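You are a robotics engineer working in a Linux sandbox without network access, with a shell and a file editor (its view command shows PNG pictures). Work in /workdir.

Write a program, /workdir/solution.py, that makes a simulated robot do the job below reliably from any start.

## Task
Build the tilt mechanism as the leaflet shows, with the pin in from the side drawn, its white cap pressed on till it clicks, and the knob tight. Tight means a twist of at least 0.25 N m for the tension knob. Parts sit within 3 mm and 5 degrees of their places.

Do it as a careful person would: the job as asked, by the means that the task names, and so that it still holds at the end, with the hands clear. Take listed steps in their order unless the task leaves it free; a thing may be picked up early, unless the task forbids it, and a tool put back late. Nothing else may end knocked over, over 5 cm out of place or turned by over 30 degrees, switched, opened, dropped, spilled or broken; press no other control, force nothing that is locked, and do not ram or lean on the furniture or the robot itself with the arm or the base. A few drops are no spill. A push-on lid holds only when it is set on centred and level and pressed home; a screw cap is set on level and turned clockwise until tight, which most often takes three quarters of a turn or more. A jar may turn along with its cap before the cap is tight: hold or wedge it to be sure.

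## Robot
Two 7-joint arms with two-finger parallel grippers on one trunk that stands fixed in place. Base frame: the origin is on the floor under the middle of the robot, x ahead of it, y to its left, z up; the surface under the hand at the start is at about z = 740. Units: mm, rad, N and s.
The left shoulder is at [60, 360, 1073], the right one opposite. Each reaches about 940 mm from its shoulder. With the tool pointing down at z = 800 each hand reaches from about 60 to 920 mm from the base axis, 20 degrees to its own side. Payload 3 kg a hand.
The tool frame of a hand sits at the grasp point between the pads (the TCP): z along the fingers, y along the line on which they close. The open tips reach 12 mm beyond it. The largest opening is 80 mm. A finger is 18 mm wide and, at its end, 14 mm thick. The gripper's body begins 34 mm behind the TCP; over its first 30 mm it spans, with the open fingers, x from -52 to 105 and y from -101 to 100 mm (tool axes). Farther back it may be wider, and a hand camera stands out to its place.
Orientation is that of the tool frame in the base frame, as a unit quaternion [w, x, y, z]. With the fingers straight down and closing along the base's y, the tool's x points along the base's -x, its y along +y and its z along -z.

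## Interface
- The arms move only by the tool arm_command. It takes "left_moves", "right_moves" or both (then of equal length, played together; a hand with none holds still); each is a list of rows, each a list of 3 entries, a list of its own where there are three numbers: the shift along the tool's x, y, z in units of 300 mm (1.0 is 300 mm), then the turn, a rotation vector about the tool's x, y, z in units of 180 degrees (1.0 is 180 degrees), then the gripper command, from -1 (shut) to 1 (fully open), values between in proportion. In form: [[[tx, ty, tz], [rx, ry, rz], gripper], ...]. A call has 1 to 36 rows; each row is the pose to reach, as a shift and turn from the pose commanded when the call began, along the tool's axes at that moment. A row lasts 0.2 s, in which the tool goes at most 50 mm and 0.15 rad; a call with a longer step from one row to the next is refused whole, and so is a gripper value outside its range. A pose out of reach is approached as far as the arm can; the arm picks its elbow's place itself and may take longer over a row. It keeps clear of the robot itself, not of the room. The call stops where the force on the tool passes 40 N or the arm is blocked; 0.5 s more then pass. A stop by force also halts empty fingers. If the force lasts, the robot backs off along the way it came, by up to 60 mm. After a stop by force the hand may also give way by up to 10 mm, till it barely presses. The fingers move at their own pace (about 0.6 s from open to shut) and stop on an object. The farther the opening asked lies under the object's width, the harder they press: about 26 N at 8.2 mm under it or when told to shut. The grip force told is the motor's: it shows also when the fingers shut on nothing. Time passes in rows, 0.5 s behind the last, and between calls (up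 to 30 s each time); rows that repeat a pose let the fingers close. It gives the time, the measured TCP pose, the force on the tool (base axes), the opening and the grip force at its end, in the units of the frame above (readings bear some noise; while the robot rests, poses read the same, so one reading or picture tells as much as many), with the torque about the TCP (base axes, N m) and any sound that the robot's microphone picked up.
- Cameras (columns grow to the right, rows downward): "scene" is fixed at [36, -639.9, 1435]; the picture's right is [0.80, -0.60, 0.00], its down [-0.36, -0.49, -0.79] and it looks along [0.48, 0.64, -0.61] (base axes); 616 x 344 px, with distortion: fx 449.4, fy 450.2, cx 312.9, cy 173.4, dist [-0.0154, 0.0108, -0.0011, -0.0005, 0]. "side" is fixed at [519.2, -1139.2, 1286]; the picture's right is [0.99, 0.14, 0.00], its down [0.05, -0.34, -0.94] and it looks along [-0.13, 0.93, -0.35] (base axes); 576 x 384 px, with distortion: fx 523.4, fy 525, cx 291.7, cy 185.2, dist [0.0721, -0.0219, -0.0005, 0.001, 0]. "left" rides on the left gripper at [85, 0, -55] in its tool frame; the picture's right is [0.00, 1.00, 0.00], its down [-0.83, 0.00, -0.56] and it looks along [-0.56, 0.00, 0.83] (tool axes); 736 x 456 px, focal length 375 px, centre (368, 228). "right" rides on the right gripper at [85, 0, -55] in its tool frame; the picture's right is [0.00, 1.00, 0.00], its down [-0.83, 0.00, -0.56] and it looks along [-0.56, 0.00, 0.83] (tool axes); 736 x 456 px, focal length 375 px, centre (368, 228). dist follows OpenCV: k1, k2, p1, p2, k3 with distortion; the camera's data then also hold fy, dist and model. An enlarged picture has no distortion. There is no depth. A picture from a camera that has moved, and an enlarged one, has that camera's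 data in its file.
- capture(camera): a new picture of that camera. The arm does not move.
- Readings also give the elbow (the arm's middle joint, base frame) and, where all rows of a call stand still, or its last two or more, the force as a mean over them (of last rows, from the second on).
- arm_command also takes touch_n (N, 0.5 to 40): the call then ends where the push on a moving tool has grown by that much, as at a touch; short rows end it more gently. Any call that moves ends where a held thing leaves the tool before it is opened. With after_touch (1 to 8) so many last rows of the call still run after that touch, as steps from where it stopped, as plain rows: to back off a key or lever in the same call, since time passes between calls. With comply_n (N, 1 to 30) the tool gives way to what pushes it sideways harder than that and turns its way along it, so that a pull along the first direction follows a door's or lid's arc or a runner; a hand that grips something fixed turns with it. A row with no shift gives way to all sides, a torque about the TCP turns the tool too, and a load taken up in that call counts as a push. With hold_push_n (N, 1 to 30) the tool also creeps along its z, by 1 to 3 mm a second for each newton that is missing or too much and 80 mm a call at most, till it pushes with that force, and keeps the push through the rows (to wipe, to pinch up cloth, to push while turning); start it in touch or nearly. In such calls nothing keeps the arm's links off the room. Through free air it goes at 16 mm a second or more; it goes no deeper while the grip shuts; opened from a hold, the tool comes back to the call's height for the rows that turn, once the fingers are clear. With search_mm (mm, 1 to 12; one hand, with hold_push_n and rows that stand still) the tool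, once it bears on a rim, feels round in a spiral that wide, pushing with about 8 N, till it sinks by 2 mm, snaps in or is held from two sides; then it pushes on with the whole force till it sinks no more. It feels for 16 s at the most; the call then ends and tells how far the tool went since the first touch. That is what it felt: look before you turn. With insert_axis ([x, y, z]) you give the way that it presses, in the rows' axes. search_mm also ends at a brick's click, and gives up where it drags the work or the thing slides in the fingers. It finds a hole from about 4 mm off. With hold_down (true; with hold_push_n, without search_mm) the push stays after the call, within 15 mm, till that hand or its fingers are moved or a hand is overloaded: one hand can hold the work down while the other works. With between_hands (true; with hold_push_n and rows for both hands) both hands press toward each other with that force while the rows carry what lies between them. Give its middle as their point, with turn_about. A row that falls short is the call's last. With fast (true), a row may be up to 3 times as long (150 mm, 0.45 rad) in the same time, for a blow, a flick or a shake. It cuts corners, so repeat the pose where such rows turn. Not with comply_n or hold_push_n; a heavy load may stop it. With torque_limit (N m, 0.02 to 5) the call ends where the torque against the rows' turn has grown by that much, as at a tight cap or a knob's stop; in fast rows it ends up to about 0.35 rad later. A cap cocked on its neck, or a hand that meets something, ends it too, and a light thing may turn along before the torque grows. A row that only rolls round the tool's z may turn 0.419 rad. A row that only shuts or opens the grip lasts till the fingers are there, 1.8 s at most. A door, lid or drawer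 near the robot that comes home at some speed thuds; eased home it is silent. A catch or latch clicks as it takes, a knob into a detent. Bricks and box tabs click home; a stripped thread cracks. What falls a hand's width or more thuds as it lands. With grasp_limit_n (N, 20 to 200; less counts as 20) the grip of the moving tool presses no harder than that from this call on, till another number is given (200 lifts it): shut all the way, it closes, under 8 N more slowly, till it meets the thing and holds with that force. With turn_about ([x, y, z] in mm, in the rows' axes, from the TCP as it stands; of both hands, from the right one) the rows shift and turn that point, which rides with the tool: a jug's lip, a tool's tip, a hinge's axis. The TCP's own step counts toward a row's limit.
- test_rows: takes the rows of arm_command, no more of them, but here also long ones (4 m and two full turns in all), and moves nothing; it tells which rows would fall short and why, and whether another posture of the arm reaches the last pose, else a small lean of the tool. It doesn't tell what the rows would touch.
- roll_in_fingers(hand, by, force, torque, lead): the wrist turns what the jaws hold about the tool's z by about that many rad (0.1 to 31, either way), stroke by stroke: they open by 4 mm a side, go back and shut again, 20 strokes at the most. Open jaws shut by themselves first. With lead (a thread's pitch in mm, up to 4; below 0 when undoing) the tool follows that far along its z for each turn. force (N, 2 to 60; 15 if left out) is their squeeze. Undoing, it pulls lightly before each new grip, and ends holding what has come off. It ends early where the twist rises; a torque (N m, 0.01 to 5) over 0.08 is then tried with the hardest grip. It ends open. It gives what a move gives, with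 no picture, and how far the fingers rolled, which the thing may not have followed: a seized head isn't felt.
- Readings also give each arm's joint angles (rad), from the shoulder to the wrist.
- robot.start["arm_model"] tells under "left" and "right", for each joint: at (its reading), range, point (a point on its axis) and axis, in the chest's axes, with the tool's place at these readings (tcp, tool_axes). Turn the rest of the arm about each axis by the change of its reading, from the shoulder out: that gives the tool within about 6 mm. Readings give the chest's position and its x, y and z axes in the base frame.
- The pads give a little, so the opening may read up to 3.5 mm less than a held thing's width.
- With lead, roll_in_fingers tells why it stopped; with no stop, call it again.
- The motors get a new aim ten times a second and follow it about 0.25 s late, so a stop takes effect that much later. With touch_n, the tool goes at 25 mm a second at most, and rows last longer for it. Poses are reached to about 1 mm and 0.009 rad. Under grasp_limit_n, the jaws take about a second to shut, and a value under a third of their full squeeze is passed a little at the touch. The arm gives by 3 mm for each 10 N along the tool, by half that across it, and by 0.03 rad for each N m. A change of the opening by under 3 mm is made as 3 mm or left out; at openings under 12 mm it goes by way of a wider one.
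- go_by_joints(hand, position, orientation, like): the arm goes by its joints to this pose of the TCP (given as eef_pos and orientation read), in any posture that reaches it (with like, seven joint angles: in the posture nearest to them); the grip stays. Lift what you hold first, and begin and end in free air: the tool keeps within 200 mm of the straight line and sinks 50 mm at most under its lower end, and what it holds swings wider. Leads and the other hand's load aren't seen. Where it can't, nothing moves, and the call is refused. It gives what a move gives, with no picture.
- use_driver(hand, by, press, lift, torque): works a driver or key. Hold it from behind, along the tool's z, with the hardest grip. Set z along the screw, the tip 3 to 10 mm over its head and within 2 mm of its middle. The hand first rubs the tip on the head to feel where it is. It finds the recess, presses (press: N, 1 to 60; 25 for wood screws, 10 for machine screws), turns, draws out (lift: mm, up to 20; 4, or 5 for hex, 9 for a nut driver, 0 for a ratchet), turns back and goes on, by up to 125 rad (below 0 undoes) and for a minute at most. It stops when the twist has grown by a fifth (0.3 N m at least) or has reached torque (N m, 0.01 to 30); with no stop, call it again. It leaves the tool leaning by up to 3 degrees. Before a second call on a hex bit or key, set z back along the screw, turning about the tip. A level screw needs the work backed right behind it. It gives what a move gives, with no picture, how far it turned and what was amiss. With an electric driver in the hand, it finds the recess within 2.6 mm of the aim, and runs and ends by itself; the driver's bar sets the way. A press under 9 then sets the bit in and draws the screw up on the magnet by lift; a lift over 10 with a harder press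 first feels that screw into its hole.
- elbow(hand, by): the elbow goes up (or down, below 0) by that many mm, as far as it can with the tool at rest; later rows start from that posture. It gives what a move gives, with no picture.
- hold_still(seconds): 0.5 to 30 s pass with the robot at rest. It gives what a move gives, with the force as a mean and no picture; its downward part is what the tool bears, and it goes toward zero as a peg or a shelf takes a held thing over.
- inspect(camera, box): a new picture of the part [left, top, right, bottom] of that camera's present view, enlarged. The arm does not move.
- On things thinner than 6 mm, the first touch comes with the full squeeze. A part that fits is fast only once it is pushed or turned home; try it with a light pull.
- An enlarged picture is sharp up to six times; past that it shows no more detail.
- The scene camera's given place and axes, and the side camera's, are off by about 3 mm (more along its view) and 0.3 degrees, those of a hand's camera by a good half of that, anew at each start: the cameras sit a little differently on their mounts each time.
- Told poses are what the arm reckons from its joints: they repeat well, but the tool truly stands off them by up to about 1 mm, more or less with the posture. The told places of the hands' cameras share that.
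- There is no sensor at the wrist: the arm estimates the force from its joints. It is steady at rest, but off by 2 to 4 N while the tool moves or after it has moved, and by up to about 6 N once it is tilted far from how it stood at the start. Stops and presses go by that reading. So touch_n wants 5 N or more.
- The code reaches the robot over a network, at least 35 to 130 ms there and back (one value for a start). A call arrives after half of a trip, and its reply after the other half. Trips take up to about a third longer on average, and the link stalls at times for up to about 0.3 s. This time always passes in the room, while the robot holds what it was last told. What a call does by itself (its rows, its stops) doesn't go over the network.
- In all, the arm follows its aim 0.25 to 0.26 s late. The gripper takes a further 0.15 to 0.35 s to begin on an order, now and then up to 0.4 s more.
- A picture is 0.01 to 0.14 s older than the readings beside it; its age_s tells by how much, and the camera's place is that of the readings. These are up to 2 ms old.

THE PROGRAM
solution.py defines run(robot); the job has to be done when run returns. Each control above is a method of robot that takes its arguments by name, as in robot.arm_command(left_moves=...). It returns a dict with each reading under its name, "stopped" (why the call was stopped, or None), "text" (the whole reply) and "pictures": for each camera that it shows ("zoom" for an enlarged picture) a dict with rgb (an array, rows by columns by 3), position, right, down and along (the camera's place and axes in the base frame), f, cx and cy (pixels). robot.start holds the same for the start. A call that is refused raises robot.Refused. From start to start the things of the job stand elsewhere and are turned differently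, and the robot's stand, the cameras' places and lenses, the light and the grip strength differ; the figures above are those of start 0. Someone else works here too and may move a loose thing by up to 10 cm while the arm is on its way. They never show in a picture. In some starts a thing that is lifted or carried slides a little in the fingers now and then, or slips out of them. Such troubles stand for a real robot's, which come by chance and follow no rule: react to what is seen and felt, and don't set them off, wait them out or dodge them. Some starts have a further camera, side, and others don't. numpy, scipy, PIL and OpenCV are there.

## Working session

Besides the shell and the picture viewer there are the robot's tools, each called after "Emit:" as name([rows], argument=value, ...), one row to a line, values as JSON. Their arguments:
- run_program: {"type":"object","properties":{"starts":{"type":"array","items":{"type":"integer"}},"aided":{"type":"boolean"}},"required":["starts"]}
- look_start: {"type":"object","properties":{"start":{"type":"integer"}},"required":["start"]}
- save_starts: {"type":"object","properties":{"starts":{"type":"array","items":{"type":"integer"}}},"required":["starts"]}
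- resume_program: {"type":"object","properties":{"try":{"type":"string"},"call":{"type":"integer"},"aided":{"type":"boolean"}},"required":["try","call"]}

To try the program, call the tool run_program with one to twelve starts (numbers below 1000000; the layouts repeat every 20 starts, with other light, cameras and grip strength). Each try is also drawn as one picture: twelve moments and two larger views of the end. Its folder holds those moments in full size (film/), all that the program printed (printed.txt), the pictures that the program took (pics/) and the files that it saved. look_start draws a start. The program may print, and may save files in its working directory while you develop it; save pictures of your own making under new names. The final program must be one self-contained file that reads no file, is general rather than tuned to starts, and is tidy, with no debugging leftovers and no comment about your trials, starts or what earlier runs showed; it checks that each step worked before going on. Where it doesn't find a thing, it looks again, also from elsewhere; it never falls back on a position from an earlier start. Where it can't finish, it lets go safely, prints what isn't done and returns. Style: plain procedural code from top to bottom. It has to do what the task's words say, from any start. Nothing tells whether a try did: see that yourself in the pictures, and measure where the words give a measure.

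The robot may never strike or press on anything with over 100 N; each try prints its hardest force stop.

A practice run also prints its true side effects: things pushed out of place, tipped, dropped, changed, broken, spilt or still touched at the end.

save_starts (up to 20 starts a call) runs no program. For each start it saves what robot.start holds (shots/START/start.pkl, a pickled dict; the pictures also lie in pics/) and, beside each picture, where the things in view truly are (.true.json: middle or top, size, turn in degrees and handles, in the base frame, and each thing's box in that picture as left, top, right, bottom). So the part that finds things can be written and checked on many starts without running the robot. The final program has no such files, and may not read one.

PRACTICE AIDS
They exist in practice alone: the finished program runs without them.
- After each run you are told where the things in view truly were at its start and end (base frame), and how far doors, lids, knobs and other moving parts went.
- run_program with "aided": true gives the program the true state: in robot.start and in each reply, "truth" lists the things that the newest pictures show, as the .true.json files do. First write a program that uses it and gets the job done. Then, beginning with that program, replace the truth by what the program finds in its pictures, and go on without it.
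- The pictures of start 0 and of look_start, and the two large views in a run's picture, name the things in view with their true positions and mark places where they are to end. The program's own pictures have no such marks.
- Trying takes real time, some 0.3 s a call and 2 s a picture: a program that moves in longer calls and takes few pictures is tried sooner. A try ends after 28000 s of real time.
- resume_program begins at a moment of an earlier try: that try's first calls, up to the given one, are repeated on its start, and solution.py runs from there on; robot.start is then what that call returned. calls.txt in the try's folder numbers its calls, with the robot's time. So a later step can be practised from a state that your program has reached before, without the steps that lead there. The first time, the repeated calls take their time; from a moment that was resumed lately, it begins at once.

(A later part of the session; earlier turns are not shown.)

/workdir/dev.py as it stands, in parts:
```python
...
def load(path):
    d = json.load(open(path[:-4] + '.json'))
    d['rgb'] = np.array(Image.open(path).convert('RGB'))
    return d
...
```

```bash
cd /workdir && cat debug.py exp_drop.py
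```

```text
# ================= development only
_fit, _call, _see, _attempt, _plan, _count = fit, call, see, attempt, plan_grasp, [0, 0]
np.set_printoptions(precision=2, suppress=True, linewidth=200)
_log = open("log.txt", "w", buffering=1)
_last = {}


def log(*a):
    print(*a, file=_log)


def fit(views, shape, guess, slack, others=(), reach=4.0):
    T, share = _fit(views, shape, guess, slack, others, reach)
    _last.setdefault("fits", []).append(round(float(share), 2))
    _last.update(view=views[0], others=others)
    return T, share


def see(hand, name, guess, *a, **k):
    _last["fits"] = []
    T, share = _see(hand, name, guess, *a, **k)
    _count[0] += 1
    rel = six(inv(plate()) @ T) * (1, 1, 1, 57.3, 57.3, 57.3) if state.places["plate"] and name != "plate" and length((T - plate())[:2, 3]) < 130 else ""
    log(f"   see {_count[0]:03d} {hand[0]} {name} {share:.2f}", _last["fits"] if len(_last["fits"]) > 1 else "", "at", T[:3, 3], "yaw %.1f" % np.degrees(yaw_of(T)),
        "moved", six(inv(guess) @ T) * (1, 1, 1, 57.3, 57.3, 57.3), rel)
    view = _last["view"]
    im = (255 * (view["rgb"] / 255) ** 0.7).astype(np.uint8).copy()
    for u, v in project(view, apply(T, visible_edges(view, shape_of(hand, name), T, _last["others"])[:, :3])):
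        cv2.circle(im, (int(u * 8), int(v * 8)), 8, (255, 0, 255), -1, cv2.LINE_AA, 3)
    im = im[::-1, ::-1, ::-1].copy()
    cv2.putText(im, f"{_count[0]:03d} {name} {share:.2f}", (5, 20), 0, 0.7, (0, 255, 255), 2)
    cv2.imwrite(f"fit_{_count[0]:03d}.jpg", im)
    return T, share


def call(control, **arguments):
    _count[1] += 1
    r = _call(control, **arguments)
    if control not in ("capture", "inspect", "test_rows"):
        extra = [l for l in r["text"].split("\n") if not l.startswith(("left_", "right_", "chest", "time_s", "truth", "left joints", "right joints"))]
        for h in [h for h in SIDE if h + "_moves" in arguments or arguments.get("hand") == h or control == "hold_still" and h == getattr(state, "turning_hand", "")]:
            T = tool(h)
            log(f"      [{_count[1]} t={r['time_s']:.0f}] {h[0]} {len(arguments[h + '_moves']) if h + '_moves' in arguments else control}", T[:3, 3].round(1), "yaw %.0f" % np.degrees(np.arctan2(-T[0, 1], T[1, 1])), "F", np.array(r[h + "_force"]),
                "Mz", r[h + "_torque"][2], "o", r[h + "_opening"], "g", r[h + "_finger_force"], "q", np.array(r[h + "_joint angles"])[[0, 1, 2, 6]], "Ey", round(r[h + "_elbow"][1]),
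                {k: v for k, v in arguments.items() if not k.endswith("moves") and k not in ("position", "orientation", "like", "seconds", "hand")} or "", " | ".join(extra)[:300])
    return r


def plan_grasp(name, places, target, grips, hands):
    p = _plan(name, places, target, grips, hands)
    log("  plan", name, p and (p.hand, round(p.cost, 2), p.place[:3, 3], "gap %.1f" % clearance(level(p.place) @ p.grip, hand_boxes(PARTS[name].width, PARTS[name].width + JAW_ROOM), obstacles(but=p.place)), "tilt %.2f" % np.arccos(min(1, -p.grip[2, 2]))))
    return p


def attempt(what, step, *arguments):
    import pickle
    log("=====", what, "after call", _count[1])
    pickle.dump({k: v for k, v in vars(state).items() if k != "robot"}, open(f"state_{_count[1]}.pkl", "wb"))

    def logged(*a):
        try:
            step(*a)
        except Setback as why:
            log("!!!!! SETBACK", why)
            raise
    return _attempt(what, logged, *arguments)


def run(robot):
    import pickle
    begin(robot)
    survey(3)
    mode = int(round(robot.start["left_eef_pos"][0])) % 3
    mode = {0: 0}.get(-1, MODES[str(np.round(state.places["pin"][0][:2, 3] / 50).astype(int))])
    rec = []
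    for name in ("cap", "spring", "knob", "cover", "cup", "stop", "pin"):
        try:
            grips = PARTS[name].grips[:1] if name in CRADLES else [PARTS[name].grips[0] @ pose(turn=(0, -0.4, 0))]
            spot = next(T for T in free_places(name, [0]) if T[0, 3] > state.places["mat"][0][0, 3] - 140)
            hand = pick_up(name, None, grips)
            start = tool(hand)
            yaw = np.arctan2(-start[0, 1], start[1, 1])
            if mode == 0:
                # let go in mid carry, low
                travel(hand, start)
                poses = way(hand, tool(hand), shifted(tool(hand), (state.places["mat"][0] - tool(hand))[:3, 3] * (0.3, 0.3, 0)), 20)
                rows = [row(hand, inv(tool(hand)) @ T) for T in poses]
                for r in rows:
                    r[2] = (PARTS[name].width + 10) / 40 - 1
                del state.held[hand]
                state.jaws[hand] = PARTS[name].width + 10
                call("arm_command", **{hand + "_moves": rows})
            else:
                travel(hand, at_height(start, 900))
                tilt = (1.15, 1.9)[mode - 1] + (0.3 if name == "cap" else 0)
                goal = down((*start[:2, 3], 900), -SIDE[hand] * PI / 2 + PI * (mode == 2 or 1) * 0 + PI, 0)
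                goal = down((*(start[:2, 3] + (0, -SIDE[hand] * 50 * (name in CRADLES)) + (50 * (name in CRADLES), 0)), 900), PI if 0 else yaw, min(tilt, 1.5) if name != "pin" else -0.33)
                move({hand: goal})
                move({hand: at_height(tool(hand), tool(hand)[2, 3] + TABLE + (45 if mode == 2 else 25) - lowest(tool(hand)))}, 20, touch_n=15)
                del state.held[hand]
                set_jaws(hand, 80)
                go(hand, at_height(tool(hand), 930), 10)
                go(hand, down(tool(hand)[:3, 3], yaw), 10)
            rise(hand, 950)
        except Setback as why:
            print(name, why)
    seen = {}
    for x, y, tilt in VIEWPOINTS[:2]:
        for hand in SIDE:
            rise(hand, 1060)
        move({hand: down((x, SIDE[hand] * y, 1060), 0, tilt) for hand in SIDE})
        for hand in SIDE:
            view = look(hand)
            truth = state.reading["truth"]
            r = dict(view=view, hand=hand, truth=truth, zooms=[], grey=state.grey[hand])
            for t in truth:
                if t["name"] not in ("leaflet", "masking tape", "folding rule", "seat plate", "rocker housing") and (t["centre"][1] > state.places["mat"][0][1, 3]) == (hand == "left"):
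                    z = look(hand, np.array(t["centre"]) + 50 * np.r_[np.eye(3), -np.eye(3)])
                    r["zooms"].append((t, z))
            for v in [view] + [z for _, z in r["zooms"]]:
                v["rgb"] = v["rgb"].astype(np.uint8); del v["soft"]
            rec.append(r)
    pickle.dump(dict(rec=rec, places=state.places), open("drops.pkl", "wb"))


MODES = {'[11  9]': 0, '[12  8]': 1, '[12  7]': 2}
```

```bash
cd /workdir && ./build.sh debug.py exp_drop.py && python -c "import ast;ast.parse(open('solution.py').read())" && cat build.sh mkresume.sh lg.sh ed.py plan.py off.py dev.py | head -150
```

```text
1443 solution.py
#!/bin/bash
cd /workdir; cat p1_geom.py p2_parts.py p3_arm.py p4_find.py p5_job.py "$@" > solution.py; python -m py_compile solution.py && python -m pyflakes solution.py 2>/dev/null; wc -l solution.py
#!/bin/bash
# usage: mkresume.sh RUNDIR CALL FIRST_STEP [LAST_STEP]  -> builds a solution.py for resume_program
cd /workdir
cat > resume.py <<F


def begin(robot):
    import pickle
    vars(state).update(pickle.load(open("/workdir/runs/$1/state_$2.pkl", "rb")), robot=robot)
    state.reading = {**state.reading, **robot.start}
    _count[1] = $2
    STEPS[:] = STEPS[$3:${4:-None}]
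F
./build.sh debug.py resume.py
#!/bin/bash
# lg.sh RUN [from-pattern] [n] : short log
f=$(ls -d /workdir/runs/$1*)/log.txt
awk -v p="${2:-=====}" 'index($0,p){s=1} s' $f | sed -e 's/  */ /g; s/\[ /[/g; s/np.float64//; s/{.grasp_limit_n.: \([0-9]*\)}/G\1/; s/{.touch_n.: \([0-9]*\)}/T\1/; s/the force on the tool changed by as much as was asked.*/TOUCH/; s/ q \[[^]]*\] Ey [-0-9]*//; s/ Mz [-0-9.]*//' | cut -c1-${W:-170} | head -${3:-100}
def sub(f, a, b, n=1):
    s = open(f).read(); assert s.count(a) == n, (f, a, s.count(a)); open(f, 'w').write(s.replace(a, b))
def redef(f, name, text):
    """replace a top-level def by text (empty: delete)"""
    import re
    s = open(f).read(); m = re.search(rf'^def {name}\(.*?(?=\n\n\n|\Z)', s, re.S | re.M); assert m, name
    end = m.end() + (3 if not text and s[m.end():m.end()+3] == '\n\n\n' else 0)
    out = s[:m.start()] + text.strip('\n') + s[end:]
    open(f, 'w').write(out if out.endswith('\n') else out + '\n')
"""offline planner harness"""
import pickle, copy, numpy as np
exec(compile(''.join(open(f).read() for f in ['p1_geom.py','p2_parts.py','p3_arm.py','p4_find.py','p5_job.py']), 'lib', 'exec'))
np.set_printoptions(precision=1, suppress=True, linewidth=200)
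L = pickle.load(open('layouts.pkl','rb'))
def setup(k):
    vars(state).update(copy.deepcopy(L[k]), held={}, built=[], reading=pickle.load(open(f'shots/{k}/start.pkl','rb')))
"""offline helpers: load the built library and the survey data"""
import pickle, glob, numpy as np, cv2
src = ''.join(open(f).read() for f in ['p1_geom.py','p2_parts.py','p3_arm.py'] + (['p4_find.py'] if glob.glob('p4_find.py') else []))
exec(compile(src, 'lib', 'exec'))
FULL = dict(plate="seat plate", stop="rubber stop", housing="rocker housing", pin="pivot pin", cap="pin cap", cup="spring cup", spring="tilt spring", cover="spring cover", knob="tension knob")
def tpose(name, t):
    x, y, z = t["centre"]; a = np.radians(t["yaw"] + 90)
    if name == "pin": return flat(x, y + 29, z, -PI / 2)
    if name == "cap": return flat(x, y + 8.5, z, PI / 2)
    return flat(x, y, t["foot_top_z"][0], a) @ flat(-6 * (name == "housing"), 0, 0)
def data():
    for f in sorted(glob.glob('runs/018_*/views.pkl') + glob.glob('runs/019_*/views.pkl') + glob.glob('runs/020_*/views.pkl')):
        rec = pickle.load(open(f, 'rb')); views = []; truth = {}
        for r in rec:
            v = make_view(r['picture'], r['tool'][:3, :3] @ r['shift']); v['hand'] = [(fingers(r['opening']), r['tool'])]; v['truth'] = r['truth']; v['side'] = r['hand']
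            views.append(v)
            for t in r['truth']: truth[(t['name'], tuple(np.round(np.array(t['centre'])/3)))] = t
        yield f.split('/')[1], views, list(truth.values())
np.set_printoptions(precision=2, suppress=True, linewidth=200)
import json, numpy as np, cv2
from PIL import Image
def load(path):
    d = json.load(open(path[:-4] + '.json'))
    d['rgb'] = np.array(Image.open(path).convert('RGB'))
    return d
def proj(pic, P):
    d = np.asarray(P, float) - np.array(pic['position'])
    z = d @ np.array(pic['along'])
    return np.stack([pic['cx'] + pic['f'] * (d @ np.array(pic['right'])) / z, pic['cy'] + pic['f'] * (d @ np.array(pic['down'])) / z], -1)
def ortho(pic, o, a, b, ra, rb, s, grid=10, gamma=0.6):
    """plane through o with axes a (right) and b (up)"""
    A, B = np.meshgrid(np.arange(ra[0], ra[1], 1 / s), np.arange(rb[1], rb[0], -1 / s))
    uv = proj(pic, np.array(o) + A[..., None] * np.array(a) + B[..., None] * np.array(b)).astype(np.float32) - 0.5
    im = cv2.remap(pic['rgb'], uv[..., 0], uv[..., 1], cv2.INTER_CUBIC)
    im = (255 * (im / 255.) ** gamma).astype(np.uint8)
    ov = im.copy()
    for x in range(int(np.ceil(ra[0] / grid)) * grid, int(ra[1]), grid):
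        u = int(round((x - ra[0]) * s)); cv2.line(ov, (u, 0), (u, im.shape[0]), (0, 255, 255), 1); cv2.putText(im, str(x), (u + 2, 12), 0, 0.4, (255, 0, 0))
    for y in range(int(np.ceil(rb[0] / grid)) * grid, int(rb[1]), grid):
        v = int(round((rb[1] - y) * s)); cv2.line(ov, (0, v), (im.shape[1], v), (0, 255, 255), 1); cv2.putText(im, str(y), (2, v - 2), 0, 0.4, (255, 0, 0))
    return cv2.addWeighted(im, 0.75, ov, 0.25, 0)
def save(ims, path='/tmp/m.png', cols=1):
    w = max(i.shape[1] for i in ims); rows = [ims[k:k + cols] for k in range(0, len(ims), cols)]
    H = [max(i.shape[0] for i in r) for r in rows]
    W = np.zeros((sum(H), w * cols, 3), np.uint8); y = 0
    for r, h in zip(rows, H):
        for k, i in enumerate(r): W[y:y + i.shape[0], k * w:k * w + i.shape[1]] = i
        y += h
    Image.fromarray(W).save(path)
import p1_geom as G
def overlay(view, items, scale=1, others=(), gamma=0.7):
    im = (255 * (view['rgb'] / 255.) ** gamma).astype(np.uint8)
    im = cv2.resize(im, None, fx=scale, fy=scale, interpolation=cv2.INTER_CUBIC)
    for k, (shape, T) in enumerate(items):
        rows = G.visible_edges(view, shape, T, list(others) + [x for j, x in enumerate(items) if j != k])
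        for u, v in (G.project(view, G.apply(T, rows[:, :3])) + 0.5) * scale - 0.5:
            cv2.circle(im, (int(round(u*8)), int(round(v*8))), 8, [(255, 0, 0), (0, 255, 0), (255, 0, 255), (0,255,255)][k % 4], -1, cv2.LINE_AA, 3)
    return im
def refine(make, params, free, views, poses, slack, rounds=(3,2,1.2,0.8,0.6,0.5), others=lambda k,T: ()):
    """joint fit of dimensions and one pose for each view"""
    params = dict(params); poses0 = list(poses); poses = list(poses); nf = len(free); p0 = dict(params)
    from scipy.spatial import cKDTree
    for span in rounds:
        shape = make(**params); alts = [make(**dict(params, **{k: params[k] + 0.02})) for k in free]
        A = []; 
        for k, v in enumerate(views):
            T = poses[k]; rows = G.visible_edges(v, shape, T, others(k,T))
            slope, off, w, sharp = G.measure_edges(v, rows, T, span)
            uv = G.project(v, G.apply(T, rows[:, :3])); al = G.project(v, G.apply(T, rows[:, :3] + 0.1 * rows[:, 3:])) - uv
            al /= G.length(al)[:, None]; ac = al[:, ::-1] * (1, -1); sc = v['f'] / G.apply(v['back'], G.apply(T, rows[:, :3]))[:, 2]
            J = np.zeros((len(rows), nf + 6 * len(views))); J[:, nf + 6 * k:nf + 6 * k + 6] = slope
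            eye = G.apply(G.inv(T), v['T'][:3, 3])
            for j, alt in enumerate(alts):
                R = []
                for body in alt:
                    e = body["edges"] if body["heights"] else np.r_[body["edges"], G.contour(body, G.apply(body["back"], eye))]
                    R.append(np.c_[G.apply(body["at"], e[:, :3]), e[:, 3:] @ body["at"][:3, :3].T])
                R = np.concatenate(R); d, i = cKDTree(R).query(rows)
                g = ((G.project(v, G.apply(T, R[i, :3])) - uv) * ac).sum(1) / sc / 0.02
                J[:, j] = np.where(d < 0.15, g, 0)
            A.append((J, off, w, sharp))
        J, off, w, sharp = (np.concatenate(x) for x in zip(*A))
        sig = np.r_[[3.0] * nf, np.tile(slack, len(views))]
        o = np.r_[[params[k] - p0[k] for k in free], np.concatenate([G.six(G.inv(a) @ b) for a, b in zip(poses0, poses)])]
        x = np.zeros(len(sig))
        for blur in np.geomspace(span / 2.5, span / 6, 25):
            wd = np.maximum(blur, sharp)[:, None]; miss = off - (J @ x)[:, None]
            m = w * np.exp(-0.5 * (miss / wd) ** 2); p = m / (m.sum(1, keepdims=True) + 0.1) / (4 * wd ** 2)
            N = J.T @ (J * p.sum(1)[:, None]) + np.diag(sig ** -2.0)
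            x += np.linalg.solve(N, (p * miss).sum(1) @ J - (o + x) / sig ** 2)
        for j, k in enumerate(free): params[k] += x[j]
        poses = [T @ G.pose(x[nf + 6 * k:][:3], x[nf + 6 * k:][3:6]) for k, T in enumerate(poses)]
    sd = np.sqrt(np.diag(np.linalg.inv(N)))
    print(', '.join(f'{k}={params[k]:.2f}({sd[j]:.2f})' for j, k in enumerate(free)))
    return params, poses
import inspect
def defaults(f): return {k: p.default for k, p in inspect.signature(f).parameters.items()}
np.set_printoptions(precision=2, suppress=True, linewidth=170)
```

Emit:
run_program(starts=[121,123,128], aided=true)

```text
start 121: the program ran to its end; ended at 180 s after 168 calls; force stops 1, the hardest at 40 N; side effects: none; picture: runs/026_start121/film.png
truly, at the start (base frame, mm): seat plate middle [518.0, 115.0, 791.0], turned 14.0 degrees; rubber stop middle [432.0, 471.0, 745.0], turned -79.0 degrees; rubber stop middle [460.0, 373.0, 745.0], turned -99.0 degrees; rocker housing middle [688.0, 368.0, 770.0], turned 28.0 degrees; pivot pin middle [544.0, 402.0, 770.0], turned 0.0 degrees; spring cup middle [529.0, -71.0, 745.0], turned -143.0 degrees; tilt spring middle [402.0, -84.0, 760.0], turned 25.0 degrees; spring cover middle [540.0, -257.0, 753.0], turned 57.0 degrees; pin cap middle [457.0, -90.0, 769.0], turned 180.0 degrees; tension knob middle [631.0, -118.0, 754.0], turned -170.0 degrees; leaflet middle [870.0, -1.0, 873.0], turned -90.0 degrees
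truly, at the end (base frame, mm): seat plate middle [518.0, 115.0, 791.0], turned 14.0 degrees; rubber stop middle [436.0, 462.0, 745.0], turned -78.0 degrees; rubber stop middle [458.0, 373.0, 745.0], turned -100.0 degrees; rocker housing middle [688.0, 368.0, 770.0], turned 28.0 degrees; pivot pin middle [474.0, 383.0, 747.0], turned -2.0 degrees; spring cup middle [533.0, -60.0, 745.0], turned -144.0 degrees; tilt spring middle [414.0, -72.0, 760.0], turned 25.0 degrees; spring cover middle [539.0, -240.0, 753.0], turned 62.0 degrees; pin cap middle [416.0, -29.0, 749.0], turned 31.0 degrees; tension knob middle [622.0, -98.0, 754.0], turned -161.0 degrees

start 123: the program ran to its end; ended at 641 s after 617 calls; force stops 0; side effects: none; picture: runs/026_start123/film.png
truly, at the start (base frame, mm): seat plate middle [585.0, 72.0, 791.0], turned -1.0 degrees; rubber stop middle [474.0, 87.0, 745.0], turned -68.0 degrees; rubber stop middle [499.0, 256.0, 745.0], turned 161.0 degrees; rocker housing middle [713.0, 360.0, 770.0], turned -150.0 degrees; pivot pin middle [594.0, 352.0, 770.0], turned 0.0 degrees; spring cup middle [594.0, -132.0, 745.0], turned -74.0 degrees; tilt spring middle [688.0, -101.0, 760.0], turned 147.0 degrees; spring cover middle [718.0, -166.0, 753.0], turned 88.0 degrees; pin cap middle [507.0, -140.0, 769.0], turned 180.0 degrees; tension knob middle [585.0, -239.0, 754.0], turned 11.0 degrees
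truly, at the end (base frame, mm): 
knob the fingers met something beside the knob
cover the cover does not stay in its place
cup the cup does not stay in its place

start 128: the program ran to its end; ended at 226 s after 187 calls; force stops 0; side effects: none; picture: runs/026_start128/film.png
truly, at the start (base frame, mm): seat plate middle [615.0, -64.0, 791.0], turned -91.0 degrees; rubber stop middle [656.0, 132.0, 745.0], turned 69.0 degrees; rubber stop middle [502.0, 380.0, 745.0], turned 138.0 degrees; rocker housing middle [665.0, 266.0, 770.0], turned -9.0 degrees; pivot pin middle [594.0, 302.0, 770.0], turned 0.0 degrees; spring cup middle [448.0, -138.0, 745.0], turned -108.0 degrees; tilt spring middle [590.0, -326.0, 760.0], turned 7.0 degrees; spring cover middle [877.0, -308.0, 753.0], turned -106.0 degrees; pin cap middle [507.0, -190.0, 769.0], turned 180.0 degrees; tension knob middle [645.0, -205.0, 754.0], turned -85.0 degrees; leaflet middle [948.0, 28.0, 873.0], turned -82.0 degrees
truly, at the end (base frame, mm): seat plate middle [615.0, -64.0, 791.0], turned -91.0 degrees; rubber stop middle [656.0, 132.0, 745.0], turned 69.0 degrees; rubber stop middle [478.0, 394.0, 745.0], turned -14.0 degrees; rocker housing middle [665.0, 266.0, 770.0], turned -9.0 degrees; pivot pin middle [617.0, 228.0, 747.0], turned -36.0 degrees; spring cup middle [447.0, -180.0, 745.0], turned -106.0 degrees; tilt spring middle [509.0, -387.0, 756.0], turned -53.0 degrees; spring cover middle [828.0, -318.0, 753.0], turned -106.0 degrees; pin cap middle [549.0, -232.0, 748.0], turned -109.0 degrees; tension knob middle [689.0, -169.0, 754.0], turned -81.0 degrees
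knob the knob is not under the hand
```

View /workdir/runs/026_start123/film.png

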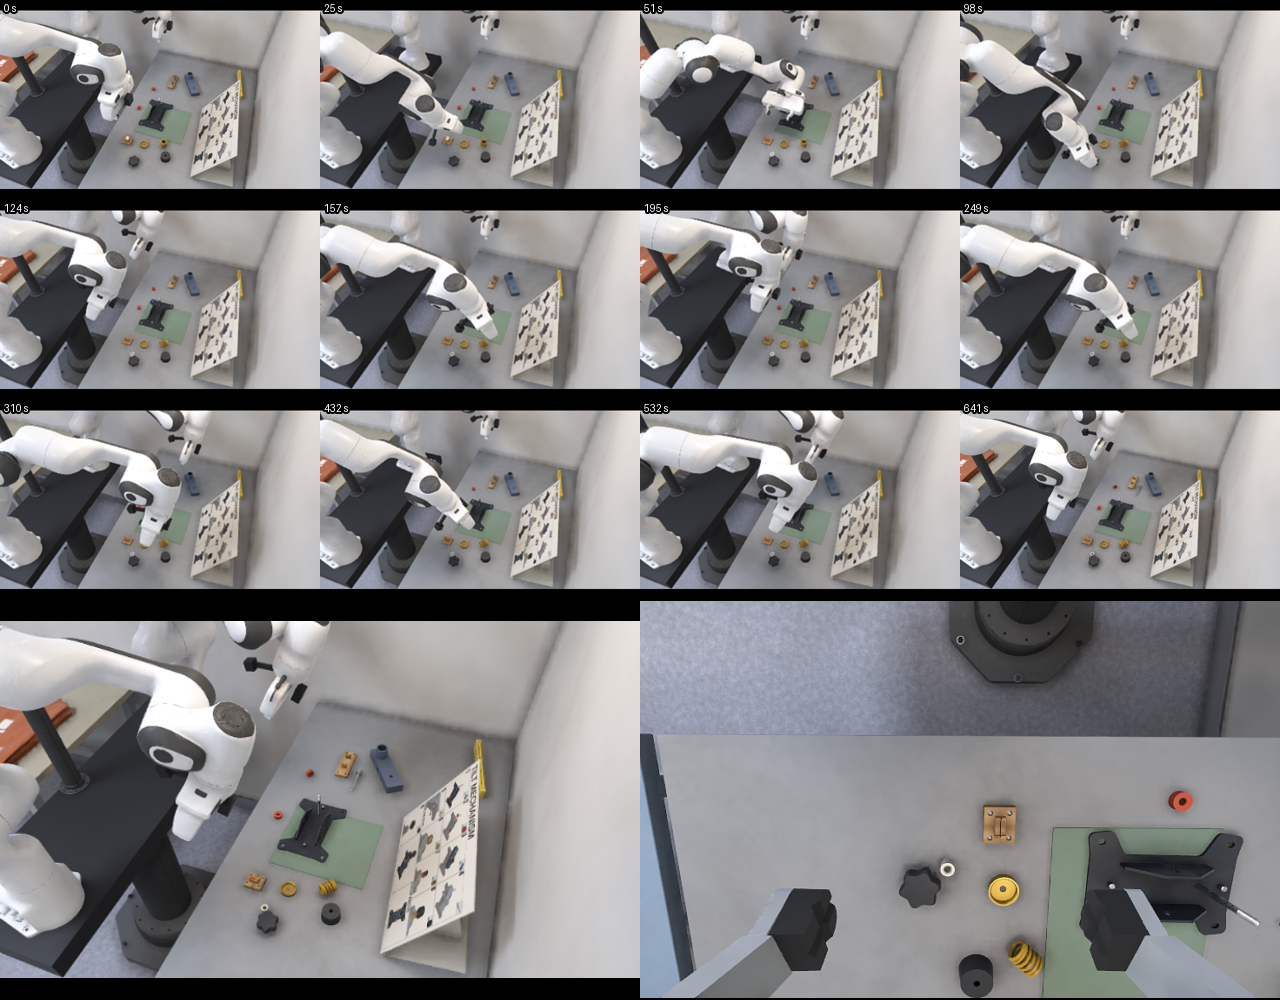

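```bash
cd /workdir; grep -n "see\|plan\|SETB" runs/026_start123/log.txt | cut -c1-150 | head -70
```

```text
3:   see 001 l housing 0.95 [0.52, 0.95] at [711.17 365.06 739.52] yaw -59.7 moved [  13.53   -1.08   -0.48   -0.05   -0.38 -179.68] 
4:   see 002 l pin 0.83 [0.49, 0.83] at [595.56 382.54 767.57] yaw -90.1 moved [ 65.54   1.44  -2.43  -0.35  -0.   179.91] 
5:   see 003 l knob 0.15 [0.13, 0.13, 0.15] at [ 714.79 -162.89  739.95] yaw 37.9 moved [ 0.79 -4.89 -0.05 -0.07 -0.07 37.88] 
6:   see 004 l cover 0.95  at [ 717.79 -165.36  739.71] yaw 0.0 moved [ 0.79 -1.36 -0.29 -0.15 -0.15 -0.  ] 
7:   see 005 l cap 0.97 [0.97, 0.17, 0.8, 0.29] at [ 506.76 -129.4   769.32] yaw 89.4 moved [-0.9   0.24  0.32 -0.    0.13 -0.57] 
8:   see 006 l cup 0.92  at [ 594.1 -131.5  738.9] yaw 0.0 moved [ 0.1  -0.5  -1.1  -0.04 -0.08 -0.  ] 
9:   see 007 l spring 0.86 [0.82, 0.84, 0.85, 0.86, 0.84, 0.83, 0.85, 0.67] at [ 687.68 -101.75  738.84] yaw 159.3 moved [  0.68  -0.75  -1.16  -0.08 
10:   see 008 l cover 0.16  at [538.59 153.52 738.98] yaw 0.0 moved [ 1.59 -3.48 -1.02  0.05  0.02  0.  ] 
11:   see 009 l stop 0.92  at [499.45 256.27 739.33] yaw 0.0 moved [ 1.45  0.27 -0.67  0.11  0.08  0.  ] 
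12:   see 010 l stop 0.96  at [473.76  87.14 738.83] yaw -0.0 moved [-0.24 -0.86 -1.17 -0.14  0.06 -0.  ] 
13:   see 011 r plate 0.88 [0.88, 0.69] at [586.07  71.92 743.39] yaw 89.1 moved [-1.04 -1.11  0.39  0.05  0.13  1.13] 
14:   see 012 r knob 0.86 [0.86, 0.2, 0.86] at [ 584.55 -238.69  740.22] yaw -19.3 moved [ -0.45   0.31   0.22   0.03   0.09 -19.28] 
19:   see 013 l cup 0.28  at [1026.29  367.53  740.24] yaw -0.0 moved [ 0.29  0.53  0.24  0.05 -0.01 -0.  ] 
20:  plan cap ('right', np.float64(10.41), array([ 506.76, -129.4 ,  769.32]), 'gap 0.0', 'tilt 0.33')
24:   see 014 r cap 0.86 [0.86, 0.52, 0.63, 0.5] at [ 506.55 -131.16  769.79] yaw 89.3 moved [-1.76  0.2   0.46  0.    0.01 -0.15] 
25:   see 015 r housing 0.19 [0.13, 0.19] at [735.99 557.4  743.27] yaw -105.2 moved [ 14.87  -4.99   3.27   0.1    0.16 178.8 ] 
26:   see 016 r housing 0.65 [0.65, 0.25] at [704.6  452.69 740.01] yaw 72.2 moved [ 8.27 -2.11  0.01  0.02 -0.04 -3.8 ] 
27:   see 017 r cover 0.17  at [373.92  -1.02 739.41] yaw 0.0 moved [ 1.92  0.98 -0.59  0.02  0.1   0.  ] 
28:  plan cap ('right', np.float64(10.14), array([ 506.55, -131.16,  769.79]), 'gap 0.0', 'tilt 0.33')
31:   see 018 r cap 0.89  at [ 506.65 -131.08  769.43] yaw 89.3 moved [ 0.07 -0.1  -0.35 -0.   -0.12  0.03] 
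44:  plan spring ('right', np.float64(10.37), array([ 687.68, -101.75,  738.84]), 'gap 0.0', 'tilt 0.40')
46:   see 019 r spring 0.95 [0.95, 0.92, 0.82, 0.75, 0.91, 0.94, 0.95, 0.95] at [688.02 -99.47 738.22] yaw 150.8 moved [ 0.49 -2.25 -0.63 -0.03 -0.1  
47:   see 020 r housing 0.93 [0.54, 0.93] at [712.03 367.29 740.19] yaw -59.6 moved [   9.83    0.06    0.19    0.25   -0.19 -179.63] 
48:   see 021 r housing 0.28 [0.28, 0.26] at [689.54 458.16 741.37] yaw 83.4 moved [-2.32  2.04  1.37 -0.19  0.1   3.44] 
49:  plan spring ('right', np.float64(10.34), array([688.02, -99.47, 738.22]), 'gap 0.0', 'tilt 0.40')
52:   see 022 r spring 0.89  at [688.07 -99.59 739.98] yaw 151.1 moved [-0.11  0.08  1.77 -0.21  0.02  0.29] 
64:  plan knob ('right', np.float64(9.72), array([ 584.55, -238.69,  740.22]), 'gap 1.1', 'tilt 0.40')
68:   see 023 r knob 0.67 [0.67, 0.24, 0.22] at [ 584.68 -238.49  740.24] yaw -19.3 moved [ 0.06  0.23  0.02  0.18 -0.06 -0.06] 
69:   see 024 r housing 0.26 [0.17, 0.26] at [745.24 615.1  742.99] yaw -103.4 moved [  14.89   -2.16    2.99   -0.73   -0.1  -179.36] 
70:   see 025 r cap 0.39 [0.29, 0.37, 0.24, 0.39] at [ 514.31 -138.49  770.84] yaw -1.6 moved [ -9.99  -7.31   1.84  -0.09  -0.09 -91.62] 
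71:  plan knob ('right', np.float64(9.61), array([ 584.68, -238.49,  740.24]), 'gap 1.1', 'tilt 0.40')
74:   see 026 r knob 0.70  at [ 584.74 -238.52  740.23] yaw -19.4 moved [ 0.07 -0.01 -0.01  0.06  0.06 -0.04] 
76:  plan cover ('right', np.float64(10.31), array([ 717.79, -165.36,  739.71]), 'gap 0.0', 'tilt 0.40')
80:   see 027 r cover 0.00  at [ 717.79 -165.36  739.71] yaw 0.0 moved [ 0.  0.  0.  0.  0. -0.] 
81:   see 028 r cover 0.36  at [1103.44 -103.06  739.23] yaw -0.0 moved [ 2.44  0.94 -0.77  0.17  0.01 -0.  ] 
82:   see 029 r cover 0.28  at [ 915.82 -114.04  740.91] yaw -0.0 moved [-2.18 -1.04  0.91  0.04 -0.14  0.  ] 
83:   see 030 r knob 0.22 [0.22, 0.18, 0.2] at [ 919.08 -118.12  739.65] yaw -5.8 moved [ 1.08  0.88 -0.35 -0.2  -0.12 -5.84] 
84:   see 031 r knob 0.24 [0.24, 0.23, 0.2] at [1096.37 -106.55  741.43] yaw -4.7 moved [-1.63 -2.55  1.43 -0.01 -0.12 -4.65] 
85:   see 032 r cover 0.26  at [878.64  31.68 739.16] yaw -0.0 moved [ 5.64  0.68 -0.84  0.01  0.07 -0.  ] 
90:   see 033 l cap 0.29 [0.25, 0.29, 0.26, 0.28] at [ 500.81 -140.64  769.7 ] yaw 172.8 moved [-9.14  6.19  0.7  -0.02  0.02 82.78] 
91:   see 034 l cover 0.97  at [ 717.47 -164.96  739.65] yaw 0.0 moved [ 0.47 -0.96 -0.35 -0.13 -0.13 -0.  ] 
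92:   see 035 l cup 0.21  at [ 689.05 -106.64  739.84] yaw -0.0 moved [-0.95  3.36 -0.16  0.01  0.06 -0.  ] 
93:   see 036 r cap 0.39 [0.39, 0.33, 0.28, 0.32] at [ 506.76 -132.09  770.46] yaw 87.9 moved [-0.59  0.24  1.46  0.   -0.06 -2.09] 
94:   see 037 r cup 0.24  at [690.02 -97.98 741.24] yaw 0.0 moved [0.02 0.02 1.24 0.02 0.06 0.  ] 
95:   see 038 r spring 0.29 [0.28, 0.28, 0.27, 0.28, 0.28, 0.29, 0.28, 0.27] at [ 688.81 -100.04  739.73] yaw -144.6 moved [   1.81    0.96   -0.27   
98:   see 039 l cap 0.36 [0.27, 0.24, 0.3, 0.36] at [ 509.33 -137.66  768.01] yaw -0.3 moved [ -6.16  -2.33  -0.99  -0.03  -0.03 -90.28] 
99:   see 040 r cap 0.44 [0.44, 0.27, 0.39, 0.33] at [ 503.64 -132.07  769.53] yaw 89.6 moved [-0.57  0.36  0.53  0.    0.01 -0.42] 
100:   see 041 r cup 0.28  at [ 690.65 -101.49  738.89] yaw 0.0 moved [-2.35 -0.49 -1.11 -0.    0.11  0.  ] 
101:   see 042 r spring 0.31 [0.29, 0.3, 0.29, 0.31, 0.29, 0.31, 0.3, 0.31] at [ 682.28 -102.53  741.11] yaw -142.4 moved [  -1.72   -1.53    1.11   -
104:   see 043 l cup 0.22  at [ 684.52 -109.6   739.04] yaw 0.0 moved [-2.48  0.4  -0.96  0.07 -0.11  0.  ] 
105:   see 044 l cup 0.27  at [1026.28  367.57  740.17] yaw 0.0 moved [ 0.28  0.57  0.17  0.02  0.02 -0.  ] 
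106:   see 045 r cup 0.25  at [689.57 -96.79 741.04] yaw -0.0 moved [-0.43 -1.79  1.04  0.01 -0.01 -0.  ] 
107:   see 046 r spring 0.31 [0.27, 0.27, 0.29, 0.31, 0.29, 0.26, 0.29, 0.29] at [ 688.94 -100.27  740.15] yaw 151.9 moved [  1.94   0.73   0.15  -0.0
110:   see 047 l knob 0.15 [0.14, 0.13, 0.15] at [377.88 413.37 741.27] yaw 43.4 moved [-0.12 -1.63  1.27  0.03  0.16 43.44] 
111:   see 048 r cap 0.46 [0.32, 0.46, 0.27, 0.35] at [ 496.1  -140.56  769.55] yaw 179.5 moved [-9.06 10.9   0.55 -0.26  0.26 89.47] 
114:   see 049 r cap 0.31 [0.31, 0.25, 0.24, 0.21] at [ 504.27 -134.7   767.82] yaw 89.7 moved [-0.8   4.13 -1.18 -0.   -0.07  9.66] 
117:   see 050 l cap 0.37 [0.29, 0.37, 0.33, 0.3] at [ 501.2  -134.43  768.75] yaw 179.6 moved [-5.93  5.8  -0.25 -0.06  0.06 89.64] 
118:   see 051 l cup 0.22  at [ 687.15 -102.79  741.86] yaw 0.0 moved [ 0.15  4.21  1.86 -0.05  0.03  0.  ] 
119:   see 052 l knob 0.20 [0.16, 0.2, 0.14] at [ 585.11 -218.52  738.19] yaw 20.6 moved [-2.89 -3.52 -1.81  0.02  0.03 20.6 ] 
120:   see 053 r cap 0.63 [0.63, 0.21, 0.47, 0.29] at [ 506.73 -132.57  768.88] yaw 90.4 moved [-4.07  0.27 -0.12 -0.    0.14  0.39] 
121:   see 054 r cup 0.21  at [ 688.83 -100.88  741.51] yaw -0.0 moved [-1.17 -2.88  1.51  0.09 -0.06  0.  ] 
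122:   see 055 r spring 0.28 [0.28, 0.27, 0.28, 0.22, 0.28, 0.25, 0.28, 0.25] at [690.32 -98.72 739.91] yaw 103.6 moved [  3.32  -0.72  -0.09  -0.05  
125:   see 056 l cup 0.19  at [ 689.53 -103.47  742.03] yaw -0.0 moved [-3.47  3.53  2.03  0.    0.04 -0.  ] 
126:   see 057 r cup 0.30  at [ 690.89 -101.36  739.63] yaw -0.0 moved [-2.11 -3.36 -0.37  0.04 -0.13 -0.  ] 
127:   see 058 r spring 0.32 [0.32, 0.3, 0.25, 0.3, 0.31, 0.31, 0.23, 0.26] at [ 683.7  -101.05  740.68] yaw -21.8 moved [ -3.3   -0.05   0.68   0.04 
128:  plan cover ('right', np.float64(10.52), array([ 717.47, -164.96,  739.65]), 'gap 0.0', 'tilt 0.40')
132:   see 059 r cover 0.00  at [ 717.47 -164.96  739.65] yaw 0.0 moved [0. 0. 0. 0. 0. 0.] 
137:   see 060 l cover 0.97  at [ 717.42 -165.43  739.79] yaw 0.0 moved [ 0.42 -1.43 -0.21 -0.16 -0.13 -0.  ] 
138:   see 061 l cup 0.18  at [ 690.78 -107.22  741.87] yaw -0.0 moved [ 0.78  2.78  1.87 -0.17  0.06  0.  ] 
139:   see 062 r cup 0.24  at [690.93 -98.91 741.89] yaw -0.0 moved [ 0.93 -0.91  1.89  0.02 -0.06  0.  ] 
```

```bash
cd /workdir && sed -n '44,52p;64,80p' runs/026_start123/log.txt | sed -e 's/  */ /g' | cut -c1-200; cat > /tmp/a.py <<'E'
import pickle, numpy as np
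for s in (121,123,128):
    d = pickle.load(open(f'/workdir/runs/026_start{s}/drops.pkl','rb'))
    seen = {}
    for r in d['rec']:
        for t, z in r['zooms']: seen[t['name'], round(t['centre'][1]/20)] = t
    print(s)
    for t in seen.values(): print('  ', {k: v for k, v in t.items() if k in ('name','centre','size','yaw','foot_top_z','tilt')}, [k for k in t if k not in ('name','centre','size','yaw','foot_top_z')])
E
python /tmp/a.py | cut -c1-220
```

```text
 plan spring ('right', np.float64(10.37), array([ 687.68, -101.75, 738.84]), 'gap 0.0', 'tilt 0.40')
 [48 t=58] r 7 [ 688.4 -101.8 962. ] yaw 54 F [-1.2 -0.9 -1.7] Mz -0.09 o 80.0 g 0.0 q [ 0.14 0.4 0.24 -0.82] Ey -312 stops so far: 1
 see 019 r spring 0.95 [0.95, 0.92, 0.82, 0.75, 0.91, 0.94, 0.95, 0.95] at [688.02 -99.47 738.22] yaw 150.8 moved [ 0.49 -2.25 -0.63 -0.03 -0.1 -8.48] 
 see 020 r housing 0.93 [0.54, 0.93] at [712.03 367.29 740.19] yaw -59.6 moved [ 9.83 0.06 0.19 0.25 -0.19 -179.63] 
 see 021 r housing 0.28 [0.28, 0.26] at [689.54 458.16 741.37] yaw 83.4 moved [-2.32 2.04 1.37 -0.19 0.1 3.44] 
 plan spring ('right', np.float64(10.34), array([688.02, -99.47, 738.22]), 'gap 0.0', 'tilt 0.40')
 [53 t=61] r 2 [ 688.3 -101.7 962. ] yaw 54 F [-1.1 -1. -1.7] Mz -0.1 o 46.0 g 0.0 q [ 0.14 0.4 0.24 -0.82] Ey -312 {'grasp_limit_n': 200} stops so far: 1
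 [54 t=68] r 9 [688. -98.8 800.3] yaw 46 F [ 0.3 -2. -0.6] Mz -0.05 o 46.0 g 0.3 q [ 0.21 0.72 0.2 -0.73] Ey -288 {'touch_n': 12} stops so far: 1
 see 022 r spring 0.89 at [688.07 -99.59 739.98] yaw 151.1 moved [-0.11 0.08 1.77 -0.21 0.02 0.29] 
 plan knob ('right', np.float64(9.72), array([ 584.55, -238.69, 740.22]), 'gap 1.1', 'tilt 0.40')
 [67 t=94] r 2 [ 687.1 -99.5 1009.5] yaw 46 F [ 0.2 -0.7 -1.3] Mz -0.06 o 80.0 g 0.0 q [ 0.44 0.46 -0.06 -0.42] Ey -273 stops so far: 1
 [68 t=96] r 8 [ 583.9 -238.9 944.3] yaw 41 F [ 0.5 -0.4 -0.7] Mz 0.05 o 80.0 g 0.0 q [ 0.28 0.07 -0.03 -1.03] Ey -333 stops so far: 1
 [69 t=98] r 4 [ 584.7 -238.4 866. ] yaw 41 F [ 0.8 -2.2 0. ] Mz 0.06 o 80.0 g 0.0 q [ 0.2 0.28 0.1 -1.34] Ey -319 stops so far: 1
 see 023 r knob 0.67 [0.67, 0.24, 0.22] at [ 584.68 -238.49 740.24] yaw -19.3 moved [ 0.06 0.23 0.02 0.18 -0.06 -0.06] 
 see 024 r housing 0.26 [0.17, 0.26] at [745.24 615.1 742.99] yaw -103.4 moved [ 14.89 -2.16 2.99 -0.73 -0.1 -179.36] 
 see 025 r cap 0.39 [0.29, 0.37, 0.24, 0.39] at [ 514.31 -138.49 770.84] yaw -1.6 moved [ -9.99 -7.31 1.84 -0.09 -0.09 -91.62] 
 plan knob ('right', np.float64(9.61), array([ 584.68, -238.49, 740.24]), 'gap 1.1', 'tilt 0.40')
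 [74 t=101] r 2 [ 584.6 -238.3 865.7] yaw 41 F [ 0.9 -1.8 0.4] Mz 0.05 o 60.0 g 0.1 q [ 0.21 0.28 0.09 -1.32] Ey -318 {'grasp_limit_n': 200} stops so far: 1
 [75 t=105] r 4 [ 584.8 -238.5 792.3] yaw 41 F [ 1.3 -0.5 0.3] Mz -0.01 o 60.0 g 0.0 q [ 0.09 0.5 0.25 -1.7 ] Ey -320 {'touch_n': 12} stops so far: 1
 see 026 r knob 0.70 at [ 584.74 -238.52 740.23] yaw -19.4 moved [ 0.07 -0.01 -0.01 0.06 0.06 -0.04] 
 [77 t=107] r 3 [ 584.9 -238. 771.8] yaw 41 F [-0.2 -0.9 0.4] Mz -0.11 o 60.0 g 0.1 q [ 0.03 0.57 0.31 -1.82] Ey -327 {'touch_n': 8} stops so far: 1 | stopped in row 3 (right hand): the force on the t
 plan cover ('right', np.float64(10.31), array([ 717.79, -165.36, 739.71]), 'gap 0.0', 'tilt 0.40')
 [78 t=109] r 6 [ 583.6 -239.2 979.8] yaw 41 F [ 0.1 -0.1 -1. ] Mz -0.02 o 80.0 g 0.2 q [ 0.31 -0.01 -0.08 -0.91] Ey -342 stops so far: 1
 [79 t=110] r 5 [ 716.9 -165.3 1034.9] yaw 45 F [ 0.5 -1.2 -1.2] Mz 0.02 o 80.0 g 0.1 q [ 0.32 0.3 -0.06 -0.77] Ey -311 stops so far: 1
 [80 t=112] r 2 [ 717.3 -165.4 1010.3] yaw 45 F [-1. -0.7 -0.5] Mz -0.04 o 80.0 g 0.1 q [ 0.31 0.33 -0.04 -0.8 ] Ey -309 stops so far: 1
 see 027 r cover 0.00 at [ 717.79 -165.36 739.71] yaw 0.0 moved [ 0. 0. 0. 0. 0. -0.] 
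121
   {'name': 'rubber stop', 'centre': [436.0, 462.0, 745.0], 'size': [24.0, 24.0, 10.0], 'yaw': -78.0, 'tilt': 0, 'foot_top_z': [740.0, 750.0]} ['tilt']
   {'name': 'rubber stop', 'centre': [458.0, 373.0, 745.0], 'size': [24.0, 24.0, 10.0], 'yaw': -100.0, 'tilt': 0, 'foot_top_z': [740.0, 750.0]} ['tilt']
   {'name': 'pivot pin', 'centre': [474.0, 383.0, 747.0], 'size': [18.0, 18.0, 86.0], 'yaw': -2.0, 'tilt': 94, 'foot_top_z': [734.0, 760.0]} ['tilt']
   {'name': 'spring cup', 'centre': [533.0, -60.0, 745.0], 'size': [40.0, 40.0, 11.0], 'yaw': -144.0, 'tilt': 0, 'foot_top_z': [740.0, 751.0]} ['tilt']
   {'name': 'tilt spring', 'centre': [414.0, -72.0, 760.0], 'size': [32.0, 32.0, 40.0], 'yaw': 25.0, 'tilt': 0, 'foot_top_z': [740.0, 780.0]} ['tilt']
   {'name': 'spring cover', 'centre': [539.0, -240.0, 753.0], 'size': [49.0, 49.0, 27.0], 'yaw': 62.0, 'tilt': 0, 'foot_top_z': [740.0, 767.0]} ['tilt']
   {'name': 'pin cap', 'centre': [416.0, -29.0, 749.0], 'size': [18.0, 18.0, 17.0], 'yaw': 31.0, 'tilt': 90, 'foot_top_z': [737.0, 761.0]} ['tilt']
   {'name': 'tension knob', 'centre': [622.0, -98.0, 754.0], 'size': [46.0, 53.0, 28.0], 'yaw': -161.0, 'tilt': 0, 'foot_top_z': [740.0, 768.0]} ['tilt']
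123
128
   {'name': 'rubber stop', 'centre': [656.0, 132.0, 745.0], 'size': [24.0, 24.0, 10.0], 'yaw': 69.0, 'tilt': 0, 'foot_top_z': [740.0, 750.0]} ['tilt']
   {'name': 'rubber stop', 'centre': [478.0, 394.0, 745.0], 'size': [24.0, 24.0, 10.0], 'yaw': -14.0, 'tilt': 180, 'foot_top_z': [740.0, 750.0]} ['tilt']
   {'name': 'pivot pin', 'centre': [617.0, 228.0, 747.0], 'size': [18.0, 18.0, 86.0], 'yaw': -36.0, 'tilt': 94, 'foot_top_z': [733.0, 761.0]} ['tilt']
   {'name': 'spring cup', 'centre': [447.0, -180.0, 745.0], 'size': [40.0, 40.0, 11.0], 'yaw': -106.0, 'tilt': 0, 'foot_top_z': [740.0, 751.0]} ['tilt']
   {'name': 'tilt spring', 'centre': [509.0, -387.0, 756.0], 'size': [32.0, 32.0, 40.0], 'yaw': -53.0, 'tilt': 90, 'foot_top_z': [734.0, 778.0]} ['tilt']
   {'name': 'spring cover', 'centre': [828.0, -318.0, 753.0], 'size': [49.0, 49.0, 27.0], 'yaw': -106.0, 'tilt': 0, 'foot_top_z': [740.0, 767.0]} ['tilt']
   {'name': 'pin cap', 'centre': [549.0, -232.0, 748.0], 'size': [18.0, 18.0, 17.0], 'yaw': -109.0, 'tilt': 0, 'foot_top_z': [740.0, 757.0]} ['tilt']
   {'name': 'tension knob', 'centre': [689.0, -169.0, 754.0], 'size': [46.0, 53.0, 28.0], 'yaw': -81.0, 'tilt': 0, 'foot_top_z': [740.0, 768.0]} ['tilt']
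```

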